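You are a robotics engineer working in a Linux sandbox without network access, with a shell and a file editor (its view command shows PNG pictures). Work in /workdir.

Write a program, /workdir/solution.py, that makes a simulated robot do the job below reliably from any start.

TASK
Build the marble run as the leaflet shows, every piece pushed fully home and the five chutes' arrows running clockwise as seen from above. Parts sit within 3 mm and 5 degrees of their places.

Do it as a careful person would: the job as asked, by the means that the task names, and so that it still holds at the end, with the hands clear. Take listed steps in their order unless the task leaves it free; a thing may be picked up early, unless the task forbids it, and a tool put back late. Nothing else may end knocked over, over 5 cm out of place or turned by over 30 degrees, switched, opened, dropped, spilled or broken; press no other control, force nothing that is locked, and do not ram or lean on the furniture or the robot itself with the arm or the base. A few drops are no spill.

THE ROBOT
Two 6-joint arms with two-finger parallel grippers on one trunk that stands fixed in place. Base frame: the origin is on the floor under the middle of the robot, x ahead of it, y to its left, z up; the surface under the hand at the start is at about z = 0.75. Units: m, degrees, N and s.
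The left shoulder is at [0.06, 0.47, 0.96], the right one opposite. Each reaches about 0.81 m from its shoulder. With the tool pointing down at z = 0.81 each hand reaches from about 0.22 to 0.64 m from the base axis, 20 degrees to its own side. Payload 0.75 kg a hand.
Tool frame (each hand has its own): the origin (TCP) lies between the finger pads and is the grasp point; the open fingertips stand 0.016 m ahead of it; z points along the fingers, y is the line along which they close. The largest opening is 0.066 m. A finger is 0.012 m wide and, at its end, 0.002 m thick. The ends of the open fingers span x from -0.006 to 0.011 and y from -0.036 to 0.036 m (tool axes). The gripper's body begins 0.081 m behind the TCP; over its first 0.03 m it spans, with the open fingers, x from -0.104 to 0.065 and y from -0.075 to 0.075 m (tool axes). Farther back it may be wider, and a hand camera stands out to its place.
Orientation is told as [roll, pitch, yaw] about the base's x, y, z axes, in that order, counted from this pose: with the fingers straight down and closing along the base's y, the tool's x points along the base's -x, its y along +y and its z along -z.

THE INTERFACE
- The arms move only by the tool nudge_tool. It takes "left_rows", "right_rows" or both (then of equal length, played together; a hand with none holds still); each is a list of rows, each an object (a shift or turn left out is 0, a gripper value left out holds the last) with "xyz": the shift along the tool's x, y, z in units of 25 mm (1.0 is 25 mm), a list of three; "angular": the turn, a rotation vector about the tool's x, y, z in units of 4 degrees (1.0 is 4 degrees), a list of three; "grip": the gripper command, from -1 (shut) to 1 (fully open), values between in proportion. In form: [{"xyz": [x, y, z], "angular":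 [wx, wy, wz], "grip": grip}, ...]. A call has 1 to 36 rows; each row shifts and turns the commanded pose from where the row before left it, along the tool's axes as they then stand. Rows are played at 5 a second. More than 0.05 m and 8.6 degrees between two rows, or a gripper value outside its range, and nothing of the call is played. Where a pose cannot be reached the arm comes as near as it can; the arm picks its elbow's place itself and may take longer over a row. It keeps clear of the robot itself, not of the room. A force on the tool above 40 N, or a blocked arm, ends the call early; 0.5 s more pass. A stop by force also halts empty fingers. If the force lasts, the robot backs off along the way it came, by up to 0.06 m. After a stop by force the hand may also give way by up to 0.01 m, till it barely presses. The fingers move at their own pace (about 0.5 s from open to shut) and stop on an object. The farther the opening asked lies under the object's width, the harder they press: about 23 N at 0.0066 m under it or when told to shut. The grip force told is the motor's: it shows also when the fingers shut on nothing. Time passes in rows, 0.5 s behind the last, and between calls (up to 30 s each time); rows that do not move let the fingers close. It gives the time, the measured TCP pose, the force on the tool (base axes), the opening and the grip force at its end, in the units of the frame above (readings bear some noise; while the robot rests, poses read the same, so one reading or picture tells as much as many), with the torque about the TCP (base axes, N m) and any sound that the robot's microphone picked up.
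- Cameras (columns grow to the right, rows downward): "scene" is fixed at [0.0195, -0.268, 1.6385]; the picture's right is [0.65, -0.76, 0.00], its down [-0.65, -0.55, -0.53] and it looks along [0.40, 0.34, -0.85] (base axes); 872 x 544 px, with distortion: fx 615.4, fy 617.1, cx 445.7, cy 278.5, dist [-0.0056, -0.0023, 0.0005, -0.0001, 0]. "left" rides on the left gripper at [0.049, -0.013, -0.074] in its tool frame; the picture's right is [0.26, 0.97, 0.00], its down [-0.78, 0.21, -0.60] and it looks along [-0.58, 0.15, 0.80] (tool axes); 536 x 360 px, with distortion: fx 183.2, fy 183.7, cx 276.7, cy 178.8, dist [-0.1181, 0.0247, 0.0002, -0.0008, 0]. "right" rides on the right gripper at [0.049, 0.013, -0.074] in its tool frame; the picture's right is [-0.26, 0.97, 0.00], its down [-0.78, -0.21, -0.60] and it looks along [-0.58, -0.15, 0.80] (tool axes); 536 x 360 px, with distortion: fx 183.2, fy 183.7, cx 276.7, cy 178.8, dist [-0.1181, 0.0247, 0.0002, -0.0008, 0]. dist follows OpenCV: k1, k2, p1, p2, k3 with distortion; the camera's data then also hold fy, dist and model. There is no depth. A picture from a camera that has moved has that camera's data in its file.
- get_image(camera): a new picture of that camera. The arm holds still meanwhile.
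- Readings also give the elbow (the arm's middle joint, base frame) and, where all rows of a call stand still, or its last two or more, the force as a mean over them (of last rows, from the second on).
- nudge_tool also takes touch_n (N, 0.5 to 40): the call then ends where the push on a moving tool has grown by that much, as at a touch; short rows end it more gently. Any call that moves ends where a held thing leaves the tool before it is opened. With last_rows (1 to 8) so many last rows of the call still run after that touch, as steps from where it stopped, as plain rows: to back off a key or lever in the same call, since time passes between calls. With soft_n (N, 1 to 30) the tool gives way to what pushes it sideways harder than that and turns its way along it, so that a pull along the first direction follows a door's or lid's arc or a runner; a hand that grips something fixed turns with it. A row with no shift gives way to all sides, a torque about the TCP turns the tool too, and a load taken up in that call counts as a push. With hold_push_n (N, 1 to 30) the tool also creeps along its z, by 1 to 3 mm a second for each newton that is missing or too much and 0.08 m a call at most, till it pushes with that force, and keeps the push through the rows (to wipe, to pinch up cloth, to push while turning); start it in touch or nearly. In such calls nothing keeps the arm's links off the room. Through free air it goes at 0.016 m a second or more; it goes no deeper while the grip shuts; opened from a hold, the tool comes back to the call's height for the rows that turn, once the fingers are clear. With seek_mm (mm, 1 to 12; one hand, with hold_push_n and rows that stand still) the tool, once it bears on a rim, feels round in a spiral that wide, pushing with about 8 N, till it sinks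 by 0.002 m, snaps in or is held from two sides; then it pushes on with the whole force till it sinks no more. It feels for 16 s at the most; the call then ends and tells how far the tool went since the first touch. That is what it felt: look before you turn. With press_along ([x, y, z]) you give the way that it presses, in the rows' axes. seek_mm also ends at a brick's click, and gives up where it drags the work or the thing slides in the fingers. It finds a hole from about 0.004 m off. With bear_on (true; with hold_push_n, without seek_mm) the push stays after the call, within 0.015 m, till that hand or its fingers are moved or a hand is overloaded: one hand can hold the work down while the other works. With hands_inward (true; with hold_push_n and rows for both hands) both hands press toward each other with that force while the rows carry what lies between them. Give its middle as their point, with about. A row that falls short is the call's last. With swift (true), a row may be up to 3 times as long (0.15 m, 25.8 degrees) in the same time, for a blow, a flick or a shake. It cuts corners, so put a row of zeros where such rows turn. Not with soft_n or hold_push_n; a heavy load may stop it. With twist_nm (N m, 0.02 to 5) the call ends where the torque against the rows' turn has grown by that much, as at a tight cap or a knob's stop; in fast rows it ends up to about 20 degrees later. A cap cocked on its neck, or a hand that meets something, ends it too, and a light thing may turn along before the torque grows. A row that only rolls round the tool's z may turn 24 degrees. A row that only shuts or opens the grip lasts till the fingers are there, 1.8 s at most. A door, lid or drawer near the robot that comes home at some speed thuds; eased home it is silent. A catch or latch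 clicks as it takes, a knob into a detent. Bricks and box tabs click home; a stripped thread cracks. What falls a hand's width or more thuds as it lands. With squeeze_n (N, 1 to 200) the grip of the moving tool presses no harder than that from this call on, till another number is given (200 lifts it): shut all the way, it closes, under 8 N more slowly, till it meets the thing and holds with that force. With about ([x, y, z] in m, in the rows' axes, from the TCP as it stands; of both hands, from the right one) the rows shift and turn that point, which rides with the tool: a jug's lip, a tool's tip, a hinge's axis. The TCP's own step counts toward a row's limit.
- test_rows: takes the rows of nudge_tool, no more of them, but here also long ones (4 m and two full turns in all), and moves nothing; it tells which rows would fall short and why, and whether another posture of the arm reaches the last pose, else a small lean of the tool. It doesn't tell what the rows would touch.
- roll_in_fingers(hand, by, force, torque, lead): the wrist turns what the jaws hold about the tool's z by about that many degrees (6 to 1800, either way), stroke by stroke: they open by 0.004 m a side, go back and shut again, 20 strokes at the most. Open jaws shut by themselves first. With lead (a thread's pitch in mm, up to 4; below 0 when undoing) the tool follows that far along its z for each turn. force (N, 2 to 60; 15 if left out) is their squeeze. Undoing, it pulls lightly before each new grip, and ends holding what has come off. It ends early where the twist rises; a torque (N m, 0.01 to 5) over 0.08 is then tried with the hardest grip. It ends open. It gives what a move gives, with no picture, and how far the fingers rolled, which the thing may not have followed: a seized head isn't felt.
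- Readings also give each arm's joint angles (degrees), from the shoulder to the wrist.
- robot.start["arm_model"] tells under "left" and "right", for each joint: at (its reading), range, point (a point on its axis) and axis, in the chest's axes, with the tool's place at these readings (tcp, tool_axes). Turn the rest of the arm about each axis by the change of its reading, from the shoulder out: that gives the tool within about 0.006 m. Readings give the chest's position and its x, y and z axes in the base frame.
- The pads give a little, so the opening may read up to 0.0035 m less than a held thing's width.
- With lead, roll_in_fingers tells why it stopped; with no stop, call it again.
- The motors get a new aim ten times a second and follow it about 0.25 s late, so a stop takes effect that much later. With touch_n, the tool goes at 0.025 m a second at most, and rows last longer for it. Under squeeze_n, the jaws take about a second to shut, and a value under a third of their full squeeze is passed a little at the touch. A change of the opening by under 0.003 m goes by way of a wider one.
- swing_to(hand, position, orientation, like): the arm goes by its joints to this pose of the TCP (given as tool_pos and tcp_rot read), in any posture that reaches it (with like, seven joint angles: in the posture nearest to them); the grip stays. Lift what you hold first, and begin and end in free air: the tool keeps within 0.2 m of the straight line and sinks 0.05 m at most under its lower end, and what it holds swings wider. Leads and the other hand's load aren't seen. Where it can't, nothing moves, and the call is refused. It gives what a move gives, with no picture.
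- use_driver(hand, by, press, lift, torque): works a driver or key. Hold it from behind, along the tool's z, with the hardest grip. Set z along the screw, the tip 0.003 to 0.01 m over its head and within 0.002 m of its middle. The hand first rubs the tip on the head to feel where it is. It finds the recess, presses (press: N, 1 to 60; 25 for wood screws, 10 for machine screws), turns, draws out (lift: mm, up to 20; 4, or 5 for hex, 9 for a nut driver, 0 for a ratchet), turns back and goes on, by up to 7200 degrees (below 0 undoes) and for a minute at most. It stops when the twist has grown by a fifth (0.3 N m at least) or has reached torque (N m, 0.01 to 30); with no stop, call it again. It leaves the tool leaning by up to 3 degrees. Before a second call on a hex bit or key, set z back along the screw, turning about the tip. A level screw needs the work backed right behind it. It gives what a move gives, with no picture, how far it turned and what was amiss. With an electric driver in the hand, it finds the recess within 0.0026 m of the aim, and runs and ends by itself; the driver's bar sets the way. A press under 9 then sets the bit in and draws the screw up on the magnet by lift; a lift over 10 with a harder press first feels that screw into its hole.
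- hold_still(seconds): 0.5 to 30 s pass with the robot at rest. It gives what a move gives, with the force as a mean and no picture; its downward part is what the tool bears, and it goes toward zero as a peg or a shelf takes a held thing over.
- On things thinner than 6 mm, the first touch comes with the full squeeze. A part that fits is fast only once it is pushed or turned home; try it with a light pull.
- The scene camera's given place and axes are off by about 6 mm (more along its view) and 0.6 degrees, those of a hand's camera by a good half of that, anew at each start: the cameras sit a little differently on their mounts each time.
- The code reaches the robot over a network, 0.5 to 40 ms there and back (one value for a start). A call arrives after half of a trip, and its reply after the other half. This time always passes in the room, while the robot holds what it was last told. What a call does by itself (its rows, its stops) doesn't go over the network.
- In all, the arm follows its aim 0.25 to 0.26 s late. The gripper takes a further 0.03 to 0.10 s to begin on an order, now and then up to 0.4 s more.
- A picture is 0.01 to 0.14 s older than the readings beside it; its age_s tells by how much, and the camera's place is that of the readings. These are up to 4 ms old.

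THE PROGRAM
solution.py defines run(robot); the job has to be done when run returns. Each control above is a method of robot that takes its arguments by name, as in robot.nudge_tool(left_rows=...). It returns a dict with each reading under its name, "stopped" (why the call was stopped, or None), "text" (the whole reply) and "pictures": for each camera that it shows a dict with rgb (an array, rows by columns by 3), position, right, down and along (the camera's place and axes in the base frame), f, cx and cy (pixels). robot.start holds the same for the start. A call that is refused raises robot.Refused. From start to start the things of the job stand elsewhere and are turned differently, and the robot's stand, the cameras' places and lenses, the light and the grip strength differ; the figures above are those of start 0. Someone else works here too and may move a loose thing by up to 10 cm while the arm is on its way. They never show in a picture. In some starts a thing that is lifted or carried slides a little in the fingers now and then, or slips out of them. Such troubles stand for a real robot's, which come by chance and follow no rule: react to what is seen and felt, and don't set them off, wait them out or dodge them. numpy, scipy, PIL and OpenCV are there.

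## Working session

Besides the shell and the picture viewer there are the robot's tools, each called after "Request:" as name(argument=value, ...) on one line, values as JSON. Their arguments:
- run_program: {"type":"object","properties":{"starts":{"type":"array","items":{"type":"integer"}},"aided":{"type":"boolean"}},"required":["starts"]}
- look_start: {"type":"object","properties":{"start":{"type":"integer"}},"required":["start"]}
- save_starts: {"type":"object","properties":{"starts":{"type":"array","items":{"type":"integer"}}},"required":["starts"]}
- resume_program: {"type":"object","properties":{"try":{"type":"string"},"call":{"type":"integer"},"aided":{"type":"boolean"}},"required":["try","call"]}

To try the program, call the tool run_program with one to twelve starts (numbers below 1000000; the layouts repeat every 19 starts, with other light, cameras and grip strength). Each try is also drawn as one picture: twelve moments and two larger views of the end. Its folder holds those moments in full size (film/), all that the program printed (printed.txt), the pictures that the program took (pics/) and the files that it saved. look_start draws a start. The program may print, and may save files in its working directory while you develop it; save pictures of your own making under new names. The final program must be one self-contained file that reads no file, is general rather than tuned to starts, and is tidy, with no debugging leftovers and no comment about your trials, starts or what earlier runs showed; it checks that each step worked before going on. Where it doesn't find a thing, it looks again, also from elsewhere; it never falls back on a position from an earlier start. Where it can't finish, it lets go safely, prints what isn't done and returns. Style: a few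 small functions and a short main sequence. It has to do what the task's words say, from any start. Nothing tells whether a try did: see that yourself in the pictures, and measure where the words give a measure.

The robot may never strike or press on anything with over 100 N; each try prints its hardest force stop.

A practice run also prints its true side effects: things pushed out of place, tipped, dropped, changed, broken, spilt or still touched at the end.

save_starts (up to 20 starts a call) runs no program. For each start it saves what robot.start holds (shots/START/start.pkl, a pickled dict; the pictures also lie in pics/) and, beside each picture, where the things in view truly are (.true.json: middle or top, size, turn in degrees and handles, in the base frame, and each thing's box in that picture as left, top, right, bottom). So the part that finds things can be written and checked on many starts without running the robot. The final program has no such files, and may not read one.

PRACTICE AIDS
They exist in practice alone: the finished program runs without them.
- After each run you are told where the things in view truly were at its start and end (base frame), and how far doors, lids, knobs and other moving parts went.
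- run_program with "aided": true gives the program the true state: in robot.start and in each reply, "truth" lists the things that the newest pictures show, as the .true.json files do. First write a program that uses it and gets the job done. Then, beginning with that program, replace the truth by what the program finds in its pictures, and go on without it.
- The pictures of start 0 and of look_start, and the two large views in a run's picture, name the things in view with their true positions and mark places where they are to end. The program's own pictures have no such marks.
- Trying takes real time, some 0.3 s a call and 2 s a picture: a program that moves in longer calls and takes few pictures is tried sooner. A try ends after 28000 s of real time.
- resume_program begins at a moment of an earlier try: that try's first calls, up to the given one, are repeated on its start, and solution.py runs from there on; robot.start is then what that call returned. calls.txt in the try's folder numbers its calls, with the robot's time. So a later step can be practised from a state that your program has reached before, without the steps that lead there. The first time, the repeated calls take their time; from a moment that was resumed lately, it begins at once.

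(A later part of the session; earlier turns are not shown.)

```bash
cd /workdir && cat src/p1_geometry.py src/p2_shapes.py src/p3_vision.py
```

```text
"""Builds the marble run of the leaflet with two arms.

Each arm first calibrates itself against the base plate and its board. The
pieces are then found with the hand cameras and, in the leaflet's order, picked
up, set over their sockets by sight, pushed home and checked.
"""
import contextlib
import functools
import itertools
from collections import Counter, namedtuple

import cv2
import numpy as np
from scipy.spatial import ConvexHull

MM = 1e-3
DEG = np.pi / 180
X, Y, Z = np.eye(3)


# ------------------------------------------------------------------ geometry

def unit(v):
    return v / np.maximum(np.linalg.norm(v, axis=-1, keepdims=True), 1e-12)


def rotation(vector):
    return cv2.Rodrigues(np.asarray(vector, float))[0]


def rotation_vector(matrix):
    return cv2.Rodrigues(np.ascontiguousarray(matrix))[0].ravel()


def frame(axes=np.eye(3), origin=(0, 0, 0)):
    pose = np.eye(4)
    pose[:3, :3], pose[:3, 3] = axes, origin
    return pose


def inverse(pose):
    return frame(pose[:3, :3].T, -pose[:3, 3] @ pose[:3, :3])


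def apply(pose, points):
    return np.asarray(points) @ pose[:3, :3].T + pose[:3, 3]


def apply_each(poses, points):
    return points @ poses[:, :3, :3].transpose(0, 2, 1) + poses[:, None, :3, 3]


def shifted(pose, by):
    return frame(origin=by) @ pose


def twist(motion, centre):
    """The rigid motion that shifts `centre` by motion[:3] and turns about it by motion[3:]."""
    turn = rotation(motion[3:])
    return frame(turn, centre - turn @ centre + motion[:3])


def gap(goal, pose, centre):
    """The twist about `centre` that takes `pose` to `goal`."""
    change = goal @ inverse(pose)
    return np.r_[apply(change, centre) - centre, rotation_vector(change[:3, :3])]


def spread(shift_mm, turn_deg):
    """The covariance of a twist, from its standard deviations."""
    return np.diag(np.r_[np.ones(3) * shift_mm * MM, np.ones(3) * turn_deg * DEG] ** 2)


def angle_between(a, b):
    return np.arccos(np.clip(unit(a) @ unit(b), -1, 1))


def heading(vector):
    return np.arctan2(vector[1], vector[0])


def tool_axes(azimuth, tilt, bank=0.0):
    """Fingers down, then banked sideways, tilted forward and turned to face `azimuth`."""
    return rotation(azimuth * Z) @ rotation(-tilt * Y) @ rotation(bank * X) @ np.diag([-1.0, 1, -1])
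# -------------------------------------------------------------------- shapes

FACES = 18


class Shape:
    """Convex solids and visible edges of a thing. Built in mm, held in m.

    A piece has its spigots at `posts` along x, is held at one of its `holds`
    (x, height, radius, distance ahead of the TCP) and can lie on a table rolled
    about x by one of its `rests`.
    """

    def __init__(self, middle=(0, 0, 22), posts=(0,), holds=(), rests=()):
        self.middle = np.array(middle) * MM
        self.posts = np.outer(posts, X) * MM
        self.holds, self.rests = np.array(holds) * MM, np.array(rests) * DEG
        self.round = len(posts) == 1
        self.solids = np.zeros((0, FACES, 4))
        self.edges = np.zeros((0, 4, 3))
        self.skin, self.core = np.zeros((2, 0, 3))
        self.cones, self.parts = [], []

    def add_edges(self, points, tangents, face_a=Z, face_b=-Z):
        """An edge shows where just one of its two faces looks at the camera."""
        rows = np.stack(np.broadcast_arrays(points * MM, tangents, face_a, face_b), 1)
        self.edges = np.vstack([self.edges, rows])
        return self

    def _add_solid(self, planes, skin):
        planes = np.resize(planes, (FACES, 4)) * [1, 1, 1, MM]
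        self.solids = np.vstack([self.solids, planes[None]])
        self.skin = np.vstack([self.skin, skin * MM])
        self.parts.append(len(self.skin))
        self.core = np.vstack([self.core, (0.7 * skin + 0.3 * skin.mean(0)) * MM])
        return self

    def line(self, a, b, step=3):
        points = stations(a, b, step)
        return self.add_edges((points[1:] + points[:-1]) / 2, unit(points[1] - points[0]))

    def polygon(self, corners, step=3):
        for a, b in zip(corners, [*corners[1:], corners[0]]):
            self.line(a, b, step)
        return self

    def ring(self, centre, radius):
        out = circle(int(2 * radius))
        return self.add_edges(centre + radius * out, np.cross(Z, out))

    def block(self, corners):
        corners = np.array(corners, float)
        hull = ConvexHull(corners)
        pairs = {tuple(sorted(p)) for s in hull.simplices for p in itertools.combinations(s, 2)}
        skin = np.vstack([stations(corners[a], corners[b], 12) for a, b in pairs])
        return self._add_solid(np.unique(hull.equations.round(5), axis=0), np.unique(skin, axis=0))

    def box(self, xs, ys, zs):
        return self.block(list(itertools.product(xs, ys, zs)))

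    def lathe(self, x, profile):
        """A solid of revolution; the profile lists (radius, height) from the foot up."""
        profile = np.array([(0, profile[0][1]), *profile, (0, profile[-1][1])], float)
        normals = unit(np.diff(profile, axis=0))[:, ::-1] * [1, -1]
        for (r, z), a, b in zip(profile[1:], normals, normals[1:]):
            if a[0] * b[1] > a[1] * b[0]:
                out = circle(int(2 * r) + 1)
                self.add_edges([x, 0, z] + r * out, np.cross(Z, out),
                                a[0] * out + a[1] * Z, b[0] * out + b[1] * Z)
        out = circle(FACES - 2)
        for (r0, z0), (r1, z1), n in zip(profile, profile[1:], normals):
            if z1 > z0:
                side, low, high = n[0] * out + n[1] * Z, [x, 0, z0] + r0 * out, [x, 0, z1] + r1 * out
                planes = np.vstack([np.c_[side, -(side * low).sum(1)], [0, 0, 1, -z1], [0, 0, -1, z0]])
                self._add_solid(planes, np.vstack([low, high]))
                self.cones.append(np.array([x, r0, z0, r1, z1]) * MM)
        return self

    def outline(self, eye):
        """Points and tangents of the edges and contours that face `eye`."""
        points, tangents, face_a, face_b = self.edges.transpose(1, 0, 2)
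        sight = eye - points
        shown = (sight * face_a).sum(1) * (sight * face_b).sum(1) < 0
        points, tangents = [points[shown]], [tangents[shown]]
        for x, r0, z0, r1, z1 in self.cones:
            ratio = (r0 + (r1 - r0) * (eye[2] - z0) / (z1 - z0)) / (np.hypot(eye[0] - x, eye[1]) + 1e-9)
            for side in (-1, 1) if abs(ratio) < 0.97 else ():
                angle = heading(eye - x * X) + side * np.arccos(ratio)
                out = np.array([np.cos(angle), np.sin(angle), 0])
                limb = stations([x, 0, z0] + r0 * out, [x, 0, z1] + r1 * out, 3 * MM)
                points.append((limb[1:] + limb[:-1]) / 2)
                tangents.append(unit(np.diff(limb, axis=0)))
        return np.vstack(points), np.vstack(tangents)


def circle(count):
    angles = np.arange(count) * 2 * np.pi / count
    return np.stack([np.cos(angles), np.sin(angles), 0 * angles], 1)


def stations(a, b, step):
    return np.linspace(a, b, int(np.ceil(np.linalg.norm(np.subtract(b, a)) / step)) + 1)


class Body:
    """A shape at a pose."""

    def __init__(self, shape, pose, kind=None):
        self.shape, self.pose, self.kind = shape, pose, kind

    def at(self, pose):
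        return Body(self.shape, pose, self.kind)

    @property
    def centre(self):
        return apply(self.pose, self.shape.middle)

    @property
    def axis(self):
        return self.pose[:3, 2]

    @property
    def solids(self):
        return self.shape.solids @ inverse(self.pose)

    @property
    def skin(self):
        return apply(self.pose, self.shape.skin)

    @property
    def posts(self):
        return apply(self.pose, self.shape.posts)

    def outline(self, eye):
        points, tangents = self.shape.outline(apply(inverse(self.pose), eye))
        return apply(self.pose, points), tangents @ self.pose[:3, :3].T


class Assembly:
    """Several bodies taken as one shape."""

    def __init__(self, bodies, middle):
        self.bodies, self.middle = bodies, middle
        self.solids = np.vstack([body.solids for body in bodies])

    def outline(self, eye):
        return [np.vstack(rows) for rows in zip(*(body.outline(eye) for body in self.bodies))]


SPIGOT = [(13.2, 0.3), (13.2, 8), (16, 8)]


def add_column(shape, x):
    return shape.lathe(x, SPIGOT + [(16, 44)]).ring((x, 0, 44), 13.55)


def add_trough(shape, xs, floors, tops):
    ends = list(zip(xs, floors, tops))
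    for side in (-1, 1):
        for level, face in ((1, -Z), (2, Z)):
            a, b = [np.array([end[0], side * 11, end[level]], float) for end in ends]
            shape.add_edges(stations(a, b, 3)[1:-1], unit(b - a), side * Y, face)
        shape.block([(x, side * y, z) for x, *zs in ends for y in (8.8, 11) for z in zs])
    return shape.block([(x, y, floor + z) for x, floor, _ in ends for y in (-11, 11) for z in (0, 2.2)])


def chute_shape():
    shape = Shape(posts=(-50, 50), holds=[(x, z, 16, 7) for z in (28, 36, 42) for x in (-50, 50)], rests=(0, 90, -90, 180))
    half_arrow = [(-21.5, 2.4), (9, 2.4), (9, 6.7)]
    arrow = half_arrow + [(21.5, 0)] + [(x, -y) for x, y in half_arrow[::-1]]
    shape.polygon([(x, y, 14.6 - 0.072 * x) for x, y in arrow], 2)
    return add_trough(add_column(add_column(shape, -50), 50), (-38, 38), (15, 9.5), (27, 21.6))


def dish_shape():
    shape = Shape(middle=(41, 0, 18), posts=(0, 70.7), holds=[(0, z, 16, 7) for z in (28, 36, 42)], rests=(0, 90, -90, 180))
    shape.lathe(70.7, SPIGOT[:2] + [(27, 8), (27, 24)]).ring((70.7, 0, 24), 24.5)
    return add_trough(add_column(shape, 0), (12, 46), (14.5, 10.5), (28.7, 23.2))


def funnel_shape():
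    shape = Shape(middle=(0, 0, 27), holds=[(0, 38, 28, 7)], rests=(0, 67, 180))
    return shape.lathe(0, SPIGOT + [(16, 20), (28, 34.2), (28, 44)]).ring((0, 0, 44), 26)


def spire_shape():
    return Shape(middle=(0, 0, 16), holds=[(0, 17, 16, 9)], rests=(0, 118)).lathe(0, SPIGOT + [(16, 17), (2, 44)])


def rectangle(xs, ys, z):
    return [(xs[i], ys[j], z) for i, j in ((0, 0), (0, 1), (1, 1), (1, 0))]


def add_board(shape):
    xs, ys = (-190, 100), (-340, 340)
    return shape.box(xs, ys, (-6, -0.4)).polygon(rectangle(xs, ys, -0.4), 6)


def plate_shape():
    sides = np.array([-77.8, 77.8])
    shape = Shape(middle=(0, 0, 16)).box(sides, sides, (0, 15.6))
    for x, y in [(0, 0), *itertools.product((-50, 50), repeat=2)]:
        shape.ring((x, y, 15.3), 13.5)
    return shape.polygon(rectangle(sides, sides, 15.6)).polygon(rectangle(sides, sides, 0.6), 6)


def mirrored(points, opening):
    """The points of one finger, for both fingers."""
    return [(np.array(points) + opening / MM / 2 * Y) * [1, side, 1] for side in (-1, 1)]


@functools.cache
def finger_shape(opening):
    tip = [(x, y, 15.3) for x in (-1.5, 8.7) for y in (0, 2)]
    root = [(x, y, -45) for x in (-22, 21) for y in (6, 25)]
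    knuckle = [(x, y, z) for x, z in ((23, -42), (26, -50), (19, -62), (19, -81), (-19, -81), (-26, -56), (-22, -45))
               for y in (6, 29)]
    shape = Shape()
    for corners in mirrored(tip + root, opening) + mirrored(knuckle, opening):
        shape.block(corners)
    return shape


@functools.cache
def finger_points(opening):
    tip = [(x, y, 16) for x in (-2, 9) for y in (0, 2.5)]
    root, back = ([(x, y, z) for x in (-23, 23) for y in (6, 27)] for z in (-45, -81))
    return np.vstack(mirrored(np.vstack([*np.linspace(tip, root, 11), *np.linspace(root, back, 3)]), opening)) * MM


def lattice(xs, ys, zs, step=20):
    return np.array(list(itertools.product(*(stations(*ends, step) for ends in (xs, ys, zs))))) * MM


def finger_outline(opening):
    """The fingers' contour as their own camera sees it."""
    shape = Shape(middle=(0, 0, -10))
    contour = [(19.1, 22.2, -36), (9.2, 0.9, 13), (8.1, 0.1, 15), (-1.3, -0.15, 14.3), (-24, 6.3, -50)]
    for back, outer, near, far, inner in mirrored(contour, opening):
        shape.line(back, outer, 2).line(near, far, 1).line(far, inner, 2)
    return shape


# The hand behind the fingers: camera, mast, rail and motor.
HAND_POINTS = np.vstack([
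    lattice((32, 65), (-30, 30), (-66, -66)), lattice((-104, -44), (-30, 30), (-81, -135), 28),
    lattice((65, 65), (-30, 30), (-85, -105)), lattice((-28, 28), (-75, 75), (-81, -105), 28),
    lattice((-40, 40), (-40, 40), (-125, -230), 40)])
CHUTES = ("blue", "red", "yellow", "purple", "orange")
SHAPES = dict.fromkeys(CHUTES, chute_shape()) | {
    "dish": dish_shape(), "funnel": funnel_shape(), "spire": spire_shape(),
    "tube": add_column(Shape(holds=[(0, 28, 16, 7), (0, 36, 16, 7), (0, 16, 16, 13)], rests=(0, 90, 180)), 0),
}
# -------------------------------------------------------------------- vision

# Ranges of hue (degrees), saturation and brightness (the board's is 1).
COLOURS = {
    "board": (115, 165, 0.2, 0.7, 0.2, 9),
    "wood": (22, 38, 0.36, 0.66, 0.95, 9),
    "red": (-11, 11, 0.5, 1, 0.15, 9),
    "orange": (12, 32, 0.66, 1, 0.25, 9),
    "yellow": (35, 64, 0.56, 1, 0.25, 9),
    "dish": (168, 198, 0.42, 1, 0.2, 9),
    "blue": (205, 232, 0.42, 1, 0.25, 9),
    "purple": (255, 302, 0.3, 1, 0.25, 9),
    "funnel": (315, 347, 0.35, 1, 0.3, 9),
    "tube": (-12, 348, 0, 0.15, 0.72, 9),
    "spire": (-12, 348, 0, 0.22, 0, 0.58),
}
BOARD_RGB = np.array([0.66, 1.0, 0.79], np.float32)

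Fit = namedtuple("Fit", "body information share count")


def hidden(points, eye, solids):
    """Which points lie behind one of the convex solids, as seen from `eye`."""
    normals = solids[..., :3].astype(np.float32)
    start = (solids[..., :3] @ eye + solids[..., 3] + 0.55 * MM).astype(np.float32)[..., None]
    rate = normals @ (points - eye).T.astype(np.float32)
    with np.errstate(divide="ignore", invalid="ignore"):
        crossing = -start / rate
    enter = np.where(rate < 0, crossing, 0).max(1)
    leave = np.where(rate >= 0, crossing, 1).min(1)
    return (np.maximum(enter, 0) < np.minimum(leave, 1)).any(0)


class View:
    """A picture, the pose of its camera and the pixels that the fingers cover."""

    def __init__(self, picture, pose, fingers):
        self.picture, self.pose = picture, pose
        rgb = cv2.GaussianBlur(picture["rgb"].astype(np.float32) / 255, (0, 0), 0.6)
        self.lab = cv2.cvtColor(rgb, cv2.COLOR_RGB2Lab)
        self.labels = self._classify(rgb)
        self.covered = self.silhouette([fingers] if fingers else [], 7)
        cv2.rectangle(self.covered, (0, 0), self.covered.shape[::-1], 1, 7)
        self.directions = self._edge_directions()

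    @staticmethod
    def _classify(rgb):
        hue, saturation, value = cv2.split(cv2.cvtColor(rgb, cv2.COLOR_RGB2HSV))
        board = (hue > 115) & (hue < 168) & (saturation > 0.2) & (saturation < 0.5) & (value > 0.15)
        reference = np.median(rgb[board], 0) if board.sum() > 500 else BOARD_RGB / 2
        hue, saturation, value = cv2.split(cv2.cvtColor(rgb * (BOARD_RGB / reference), cv2.COLOR_RGB2HSV))
        hue = (hue + 12) % 360 - 12
        labels = np.zeros(hue.shape, np.uint8)
        for label, (h0, h1, s0, s1, v0, v1) in enumerate(COLOURS.values(), 1):
            labels[(hue >= h0) & (hue <= h1) & (saturation >= s0) & (saturation <= s1)
                   & (value >= v0) & (value <= v1)] = label
        return labels

    def _edge_directions(self):
        dx, dy = cv2.Sobel(self.lab, -1, 1, 0) / 8, cv2.Sobel(self.lab, -1, 0, 1) / 8
        xx, xy, yy = (cv2.transform(a * b, np.ones((1, 3))) for a, b in ((dx, dx), (dx, dy), (dy, dy)))
        weight = 1000.0 * (1 - self.covered) / (xx + yy + 6)
        return np.dstack([(xx - yy) * weight, 2 * xy * weight]).astype(np.int16)

    def silhouette(self, bodies, border=3):
        mask = np.zeros(self.labels.shape, np.uint8)
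        for body in bodies:
            for corners in np.split(body.skin, body.shape.parts[:-1]):
                corners = corners[(corners - self.eye) @ self.pose[:3, 2] > 4 * MM]
                if len(corners):
                    hull = cv2.convexHull(self.pixels(corners).clip(-3000, 3000).round().astype(np.int32))
                    cv2.polylines(cv2.fillConvexPoly(mask, hull, 1), [hull], True, 1, border)
        return mask

    @property
    def eye(self):
        return self.pose[:3, 3]

    def mask(self, colour):
        return (self.labels == list(COLOURS).index(colour) + 1).astype(np.float32)

    def pixels(self, points):
        p = self.picture
        local = (points - self.eye) @ self.pose[:3, :3]
        depth = np.maximum(local[..., 2], 1e-4)
        x, y = local[..., 0] / depth, local[..., 1] / depth
        k1, k2, p1, p2, k3 = p.get("dist", np.zeros(5))
        r2 = np.minimum(x * x + y * y, 6)
        gain = 1 + r2 * (k1 + r2 * (k2 + r2 * k3)) + 2 * np.clip(p1 * y + p2 * x, -0.1, 0.1)
        return np.stack([p["f"] * (x * gain + p2 * r2) + p["cx"],
                         p.get("fy", p["f"]) * (y * gain + p1 * r2) + p["cy"]], -1)

    @staticmethod
    def sample(image, pixels, outside=0, how=cv2.INTER_LINEAR):
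        return cv2.remap(image, pixels.clip(-9, 9999).astype(np.float32), None, how, borderValue=outside)

    def shows(self, points, obstacles):
        """Which points are in the picture, clear of the fingers and of the obstacles."""
        if not len(points):
            return np.zeros(0, bool)
        shown = self.sample(self.covered, self.pixels(points)[None], 1, cv2.INTER_NEAREST)[0] == 0
        if obstacles and shown.any():
            shown[shown] = ~hidden(points[shown], self.eye, np.vstack([b.solids for b in obstacles]))
        return shown

    def edges(self, body, others):
        """The visible edge points of a body: pixels, normals, pixel motion per twist, weights."""
        points, tangents = body.outline(self.eye)
        shown = self.shows(points, [body, *others])
        points, tangents = points[shown], tangents[shown]
        pixels = self.pixels(points)
        slope = np.stack([(self.pixels(points + 1e-5 * e) - pixels) * 1e5 for e in (X, Y, Z)], 2)
        along = (slope @ tangents[..., None])[..., 0]
        motion = np.concatenate([slope, np.cross((points - body.centre)[:, None], slope)], 2)
        return pixels, unit(along)[:, ::-1] * [1, -1], motion, np.minimum(np.linalg.norm(along, axis=1) * MM, 1)

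    def nearest_edges(self, pixels, normals, reach):
        """How far along each normal the picture has an edge, and how clear that is."""
        steps = np.arange(-reach - 1, reach + 1.01, 0.5)
        profile = self.sample(self.lab, pixels[:, None] + steps[:, None] * normals[:, None], how=cv2.INTER_LANCZOS4)
        slope = np.linalg.norm(profile[:, 2:] - profile[:, :-2], axis=2)
        before, here, after, steps = slope[:, :-2], slope[:, 1:-1], slope[:, 2:], steps[2:-2]
        merit = np.where((here >= before) & (here > after), np.sqrt(here) * np.exp(-0.5 * (steps / reach) ** 2), 0)
        best = np.arange(len(pixels)), merit.argmax(1)
        a, b, c = before[best], here[best], after[best]
        offset = steps[best[1]] + np.clip(0.25 * (a - c) / np.minimum(a - 2 * b + c, -1e-6), -0.5, 0.5)
        direction = unit(self.sample(self.directions, (pixels + offset[:, None] * normals)[None])[0].astype(float))
        aligned = (direction * doubled(normals)).sum(1) > 0.6
        return offset, (merit[best] > 0) * aligned * b * b / (b * b + 3)


def doubled(normals):
    """Directions with their angle doubled, so that opposite ones are alike."""
    return np.stack([normals[:, 0] ** 2 - normals[:, 1] ** 2, 2 * normals[:, 0] * normals[:, 1]], 1)


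def search_pose(views, body, doubt, others=(), tries=900):
    """Moves a body, within the covariance `doubt`, to where the pictures' edges match it best."""
    random = np.random.default_rng(0)
    root = np.linalg.cholesky(doubt + 1e-14 * np.eye(6))
    sights = [(view, view.edges(body, others)) for view in views]
    sights = [(view, [a[::len(a) // 150 + 1] for a in edges]) for view, edges in sights if len(edges[0])]
    total = sum(edges[3].sum() for _, edges in sights)
    best = np.zeros((1, 6))
    for blur, width in ((2.5, 1.2), (2.0, 0.45), (1.3, 0.18), (0.8, 0.07)):
        guesses = np.vstack([best, best[random.integers(len(best), size=tries)] + random.normal(0, width, (tries, 6))])
        score = -0.002 * (guesses ** 2).sum(1)
        for view, (pixels, normals, motion, weights) in sights:
            moved = pixels + (guesses @ root.T @ motion.reshape(-1, 6).T).reshape(len(guesses), -1, 2)
            found = view.sample(cv2.GaussianBlur(view.directions, (0, 0), blur), moved)
            score += found.reshape(len(guesses), -1) @ (doubled(normals) * weights[:, None]).ravel() / total / 1000
        best = guesses[np.argsort(-score)[:12]]
    return body.at(twist(root @ best[0], body.centre) @ body.pose)


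def refine_pose(views, body, doubt, others=(), reaches=(3, 2, 1.5, 1.5), prior=None):
    """Fits a body's edges to the pictures; `share` tells how many of them were found."""
    prior = body.pose if prior is None else prior
    stiffness = np.linalg.inv(doubt + 1e-14 * np.eye(6))
    for reach in reaches:
        rows = []
        for view in views:
            pixels, normals, motion, weights = view.edges(body, others)
            if len(pixels):
                rows.append(np.c_[(motion * normals[..., None]).sum(1), *view.nearest_edges(pixels, normals, reach), weights])
        if not rows:
            return Fit(body, np.zeros((6, 6)), 0.0, 0.0)
        rows = np.vstack(rows)
        slopes, (offsets, clarity, weights) = rows[:, :6], rows[:, 6:].T
        pull, step = stiffness @ gap(prior, body.pose, body.centre), np.zeros(6)
        for _ in range(4):
            trust = weights * clarity / (1 + ((offsets - slopes @ step) / (0.3 * reach)) ** 2)
            information = slopes.T @ (slopes * trust[:, None])
            step = np.linalg.solve(information + stiffness, slopes.T @ (trust * offsets) + pull)
        body = body.at(twist(step, body.centre) @ body.pose)
    found = (abs(offsets - slopes @ step) < 0.9) & (clarity > 0.25)
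    return Fit(body, information, weights @ found / weights.sum(), weights.sum())


def locate(views, body, doubt, others=()):
    return refine_pose(views, search_pose(views, body, doubt, others), doubt, others, prior=body.pose)
```

```bash
cd /workdir && cat src/p5_survey.py src/p6_pieces.py xdev.py build.py st.py sh.py; python build.py xdev.py; python -c "import solution"
```

```text
# -------------------------------------------------------------------- survey

BOARD_TOP, DESK_TOP = 0.756, 0.750
# Tool poses for looking, about the base plate: x, y toward the arm, z, azimuth toward the arm, tilt.
LOOKING_POSES = [
    (-0.05, 0.06, 0.27, -50, 10), (-0.12, 0.03, 0.15, -5, 25), (-0.08, 0.08, 0.12, -45, 25), (-0.01, 0.12, 0.13, -85, 20),
    (0.03, 0.22, 0.2, -100, 5), (0.03, 0.28, 0.19, 0, 0), (-0.09, 0.32, 0.19, 25, -8), (-0.08, 0.16, 0.19, 5, -3),
    (-0.19, 0.12, 0.19, -15, -5), (-0.19, 0.30, 0.19, 0, -8)]


def posture_near(arm, pose):
    """The posture for a pose, drawn toward the shoulder if need be; None if that doesn't help."""
    for pull in np.arange(0, 0.17, 0.008):
        nearer = shifted(pose, unit((arm.shoulder - pose[:3, 3]) * [1, 1, 0]) * pull)
        if arm.leeway(nearer) > 10 * DEG:
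            return arm.joints_for(nearer)
    return None


def ground_grid(xs, ys, z, cell):
    x, y = np.meshgrid(np.arange(*xs, cell), np.arange(*ys, cell), indexing="ij")
    return np.stack([x, y, np.full_like(x, z)], -1)


def find_plate(view):
    """The rough pose of the wooden plate, from its colours; None if it isn't in full view."""
    grid = ground_grid((0.25, 0.85), (-0.45, 0.45), BOARD_TOP + 0.016, 2 * MM)
    wood, red, board = (view.sample(view.mask(c), view.pixels(grid)) for c in ("wood", "red", "board"))
    score = cv2.blur(wood + red / 2, (78, 78)) * (1.6 * cv2.blur(board, (100, 100)) - cv2.blur(board, (78, 78))).clip(0, 0.3)
    centre = grid.reshape(-1, 3)[score.argmax()]
    near = np.linalg.norm(grid - centre, axis=2) < 0.115
    tab = (red > 0.5) & (np.linalg.norm(grid - centre, axis=2) < 0.085)
    if score.max() < 0.17 or tab.sum() < 100:
        return None
    face = cv2.morphologyEx((((wood > 0.5) & near) | tab).astype(np.uint8), cv2.MORPH_OPEN, np.ones((3, 3)))
    (x, y), size, angle = cv2.minAreaRect(grid[face > 0][:, :2].astype(np.float32))
    if not 0.135 < min(size) <= max(size) < 0.19:
        return None
    quarters = np.round((heading(centre - grid[tab].mean(0)) / DEG - angle) / 90)
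    return frame(rotation((angle + 90 * quarters) * DEG * Z), (x, y, BOARD_TOP))


def seek_plate(arms):
    for (x, y), arm in itertools.product([(0.44, 0.18), (0.5, 0.25), (0.36, 0.1), (0.56, 0.3)], arms):
        arm.follow([posture_near(arm, frame(tool_axes(-arm.side * 60 * DEG, 0), (x, arm.side * y, 1.08)))])
        plate = find_plate(arm.look())
        arm.follow([REST])
        if plate is not None:
            return plate
    raise Setback("the base plate isn't in sight")


def tour(arm, scene):
    """Takes pictures from the looking poses that are free; returns the views with their postures."""
    shots, heights = {}, scene.heights()
    for x, y, z, azimuth, tilt in LOOKING_POSES:
        spot = frame(tool_axes(arm.side * azimuth * DEG, tilt * DEG), (x, arm.side * y, z))
        posture = posture_near(arm, scene.board.pose @ spot)
        for q in [] if posture is None else ladder(arm, posture):
            if path_clearance(arm, [q, q], heights) > 15 * MM:
                arm.follow(plan_route(arm, q, heights), opening=WIDE)
                shots[arm.look()] = arm.q
                break
    arm.follow(plan_route(arm, REST, heights))
    return shots


def calibrate(arm, scene):
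    """Learns an arm's errors from pictures of the plate and of its own fingers; returns the views."""
    shots, stand = tour(arm, scene), Body(add_board(plate_shape()), scene.plate.pose)
    pictures = [view.picture for view in shots]
    blend = View(dict(pictures[0], rgb=np.mean([picture["rgb"] for picture in pictures], 0)), arm.mount, None)
    arm.sight(blend, None, Body(finger_outline(arm.opening), np.eye(4)), spread(0.3, 0.3))
    for view, q in 2 * list(shots.items()):
        arm.sight(view, q, stand, spread(0.25, 0.06))
    note("calibrated", arm.name, len(shots), len(arm.sightings), blend in arm.sightings, (arm.errors[:6] / DEG).round(1), (arm.errors[6:9] / MM).round())
    if blend not in arm.sightings or len(arm.sightings) < 6:
        raise Setback(f"the {arm.name} arm doesn't recognise the base plate")
    for view, q in shots.items():
        view.pose = arm.camera_at(q)
    return list(shots)


def survey(arms):
    plate = seek_plate(arms)
    views = [view for arm in arms for view in calibrate(arm, Scene(plate, np.eye(4)))]
    scene = Scene(plate, arms[0].foot)
    scene.loose += find_pieces(views, scene)
    return scene
# ------------------------------------------------------------ finding pieces

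CELL = 4 * MM


def colour_share(views, body, others):
    """How much of the body, where it is in view, shows its colour."""
    points, hits = apply(body.pose, body.shape.core[::2]), [np.zeros(1)]
    for view in views:
        hits.append(view.sample(view.mask(body.kind), view.pixels(points)[None])[0][view.shows(points, others)])
    return np.concatenate(hits).mean()


def colour_votes(views, grid, known):
    """For each colour and grid point, the share of the views that show that colour there."""
    votes = np.zeros((len(COLOURS) + 1, *grid.shape[:2]), np.float32)
    for view in views:
        blocked = view.covered | view.silhouette(known)
        labels = view.sample(np.where(blocked, 255, view.labels), view.pixels(grid), 255, cv2.INTER_NEAREST)
        nearness = (0.25 / np.linalg.norm(grid - view.eye, axis=2)).clip(0, 1) ** 3
        votes += (labels == np.arange(len(votes))[:, None, None]) * nearness
    ground = votes[:3].sum(0)
    return {kind: own / (0.7 * (own + ground) + 0.3 * votes.sum(0) + 0.3) for kind, own in zip(COLOURS, votes[1:])}


def colour_patches(votes, grid, shape, count):
    """The centres and long directions of the strongest patches in a map of votes."""
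    size = (np.ptp(shape.skin[:, 0]) / 2 + 4 * MM) * (1 if shape.round else 1.3)
    votes = ((cv2.morphologyEx(votes, cv2.MORPH_TOPHAT, np.ones((int(2.4 * size / CELL),) * 2)) - 0.25) / 0.4).clip(0, 1)
    for _ in range(count):
        strength = cv2.GaussianBlur(votes, (0, 0), size / CELL / 2.5)
        if strength.max() < 0.03:
            return
        centre = grid.reshape(-1, 3)[strength.argmax()]
        for _ in range(3):
            near = np.linalg.norm(grid - centre, axis=2) < size + CELL
            centre = np.average(grid[near], 0, votes[near])
        yield centre, heading(np.linalg.eigh(np.cov(grid[near].T, aweights=votes[near], ddof=0))[1][:, 2])
        votes[near] = 0


def resting_poses(shape, centre, yaw):
    """The ways in which a piece may stand or lie around a centre."""
    for roll in shape.rests:
        turns = 2 if not shape.round else 12 if abs(np.sin(roll)) > 0.1 else 1
        for turn in np.arange(turns) * 2 * np.pi / turns:
            axes = rotation((yaw + turn) * Z) @ rotation(roll * X)
            yield frame(axes, centre - axes @ shape.middle)


def doubt_about(body, shift_mm, turn_deg):
    """A covariance for a body's pose, without the spin that a round piece doesn't show."""
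    doubt = spread(shift_mm, turn_deg)
    if body.kind and body.shape.round:
        doubt[3:, 3:] -= np.outer(body.axis, body.axis) * (turn_deg * DEG) ** 2 * 0.9999
    return doubt


def best_views(views, centre, others, count=5):
    points = centre + 14 * MM * circle(8)
    worth = [view.shows(points, others).mean() / np.linalg.norm(view.eye - centre) for view in views]
    return [views[i] for i in np.argsort(worth)[::-1][:count] if worth[i] > 1]


def identify(views, kind, centre, yaw, others):
    """The best fitting pose of a piece near a centre, and how well it fits (0 to 1)."""
    views, shape = best_views(views, centre, others), SHAPES[kind]
    guesses = [Body(shape, pose, kind) for pose in resting_poses(shape, centre, yaw)]
    fits = [locate(views, body, doubt_about(body, 5, 6), others) for body in guesses[:len(shape.posts)]]
    if max(fit.share for fit in fits) < 0.82:
        rough = [refine_pose(views[:4], body, doubt_about(body, 6, 10), reaches=(7, 5, 3, 2)) for body in guesses]
        rough.sort(key=lambda fit: -fit.share)
        fits += [locate(views, fit.body, doubt_about(fit.body, 4, 6), others) for fit in rough[:3]]
    best = max(fits, key=lambda fit: fit.share + 0.03 * fit.body.axis[2])
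    note("    identify", [(round(f.share, 2), round(f.body.axis[2], 1)) for f in fits])
    return best.body, best.share * min(1, 0.3 + colour_share(views, best.body, others)) * (best.count > 40)


def find_pieces(views, scene):
    """Looks for the missing pieces around the board; returns those that it finds."""
    grid = apply(scene.board.pose, ground_grid((-0.32, 0.23), (-0.52, 0.52), 16 * MM, CELL))
    clear = Heights(scene.fixtures).around(grid)[0] < grid[..., 2]
    wanted, known, found = scene.missing, scene.tower[1:] + scene.loose, []
    votes = colour_votes(views, grid, known + [scene.leaflet])
    for kind in sorted(set(wanted), key=list(SHAPES).index):
        count, candidates = wanted.count(kind), []
        for centre, yaw in colour_patches(votes[kind] * clear, grid, SHAPES[kind], 2 * count + 3):
            sure = [body for body, quality in candidates if quality > 0.68]
            if len(sure) < count:
                others = nearby(known + found + sure, centre) + [scene.plate]
                candidates = distinct(candidates + [identify(views, kind, centre, yaw, others)], known + found)
                note("find", kind, centre / MM, [round(c[1], 2) for c in candidates])
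        found += [body for body, quality in candidates[:count] if quality > 0.5]
    return found


def distinct(candidates, known):
    """The candidates, best first, without those that take the place of another."""
    kept = []
    for body, quality in sorted(candidates, key=lambda candidate: -candidate[1]):
        if not nearby(known + [other for other, _ in kept], body.centre, 24 * MM):
            kept.append((body, quality))
    return kept


def nearby(bodies, point, distance=0.15):
    return [body for body in bodies if np.linalg.norm(body.centre - point) < distance]
import pickle,time,sys,traceback
np.set_printoptions(suppress=True,precision=1,linewidth=220,legacy="1.25")
NOTES=open('notes.txt','w');SPY=[]
def note(*a):
    if str(a[0]).strip() not in ('identify','find'): print(SPY[0].n if SPY else '',*a,file=NOTES,flush=True)
def G(a,b,c=None): return gap(a,b,b[:3,3] if c is None else c)/np.repeat([MM,DEG],3)
class Spy:
    def __init__(s,robot): s.r=robot;s.start=robot.start;s.Refused=robot.Refused;s.truth=robot.start.get('truth');s.n=0;s.f=open('log.pkl','wb');s.scene=None;SPY.append(s)
    def __getattr__(s,k):
        def f(**kw):
            o=getattr(s.r,k)(**kw);s.n+=1
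            if k=='get_image': s.truth=o.get('truth')
            extra=[l for l in o['text'].split('\n') if l and not l.startswith(('left_','right_','time_s','chest','left joints','right joints','taken'))]
            if extra: note('   #',extra)
            return o
        return f
_look,_run,_init,_sb=Arm.look,run,Scene.__init__,Setback.__init__
def look(a):
    v=_look(a);r=a.robot;s=r.scene;B=lambda L:[(b.kind,b.pose) for b in L]
    pic=dict(v.picture,rgb=cv2.imencode('.png',v.picture['rgb'],[cv2.IMWRITE_PNG_COMPRESSION,1])[1])
    pickle.dump(dict(tag='look',n=r.n,arm=a.name,q=a.q,errors=a.errors,pic=pic,pose=v.pose,tool=a.pose,opening=a.opening,truth=r.truth,held=B([a.held] if a.load else []),tower=s and B(s.tower),loose=s and B(s.loose),board=s and s.board.pose),r.f);r.f.flush()
    return v
def init(s,*a): _init(s,*a);SPY[0].scene=s
def sb(s,*a): _sb(s,*a);note('SETBACK',*a)
Arm.look,Scene.__init__,Setback.__init__=look,init,sb
def run(robot):
    try: _run(Spy(robot))
    except Exception: print(traceback.format_exc()[-700:])
    print('calls',SPY[0].n,'cpu',round(time.process_time()))
import sys,glob,re
parts=sorted(glob.glob('/workdir/src/p*.py'))
text='\n\n'.join(open(p).read().rstrip('\n')+'\n' for p in parts)
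open('/workdir/core.py','w').write(text+"\n\ndef note(*a,**k):\n    if VERBOSE: print(*a)\nVERBOSE=[]\ndef G(a,b,c=None): return gap(a,b,b[:3,3] if c is None else c)/np.repeat([MM,DEG],3)\n")
if len(sys.argv)>1:
    if sys.argv[1]=='final': text=re.sub(r'^ *note\(.*\n','',text,flags=re.M)
    else: text+=''.join('\n\n'+open(a).read() for a in sys.argv[1:])
    open('/workdir/solution.py','w').write(text)
import sys,glob,re,numpy as np
np.set_printoptions(suppress=True,precision=2,linewidth=200)
def vec(l): return np.array(re.findall(r'\[([^\]]*)\]',l)[-1].split(),float)
line={};push={};at=[];chk=[];pk=[];ld=[];seat=[]
for f in glob.glob('runs/'+sys.argv[1]+'/notes.txt'):
    i=0
    for l in open(f):
        w=l.split()
        if w[1]=='line': line.setdefault(i,[]).append(vec(l)[:3]);i+=1
        else: i=0
        if w[1]=='push': push.setdefault((w[2],w[3]),[]).append(vec(l)[:3])
        if w[1]=='at': at.append(vec(l))
        if w[1]=='check': chk.append([float(w[2]),abs(vec(l)).max()])
        if w[1]=='pick': pk.append(float(w[2]))
        if w[1]=='seat': seat.append(float(w[2]))
        if w[1]=='load': ld.append(max(float(x) for x in re.findall(r'\(([\d.]+),',l)))
for k,v in [*line.items(),*push.items(),('at',at)]: v=np.array(v);print(k,len(v),v.mean(0),v.std(0))
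P=[0,1,5,25,50,75,95,99,100]
print('check',np.percentile(chk,P,axis=0).T);print('pick',np.percentile(pk,P));print('load',np.percentile(ld,P));print('seat',np.percentile(seat,P))
for k in list(push)[:2]: print(k,np.histogram(np.array(push[k])[:,2],np.arange(-1,12))[0])
from dv import *
import sys
ims=[]
for a in sys.argv[1:]:
    r,ns=a.split(':');L={d['n']:d for d in logs(r)}
    for n in ns.split(','):
        d=L[int(n)];v=view(d);im=draw(v,bodies(d['tower'])+bodies(d['held'])+bodies(d['loose']),1.5)
        cv2.putText(im,a.split(':')[0]+':'+n,(5,18),0,.6,(0,0,255),2);ims.append(im)
sheet(ims,2)
```

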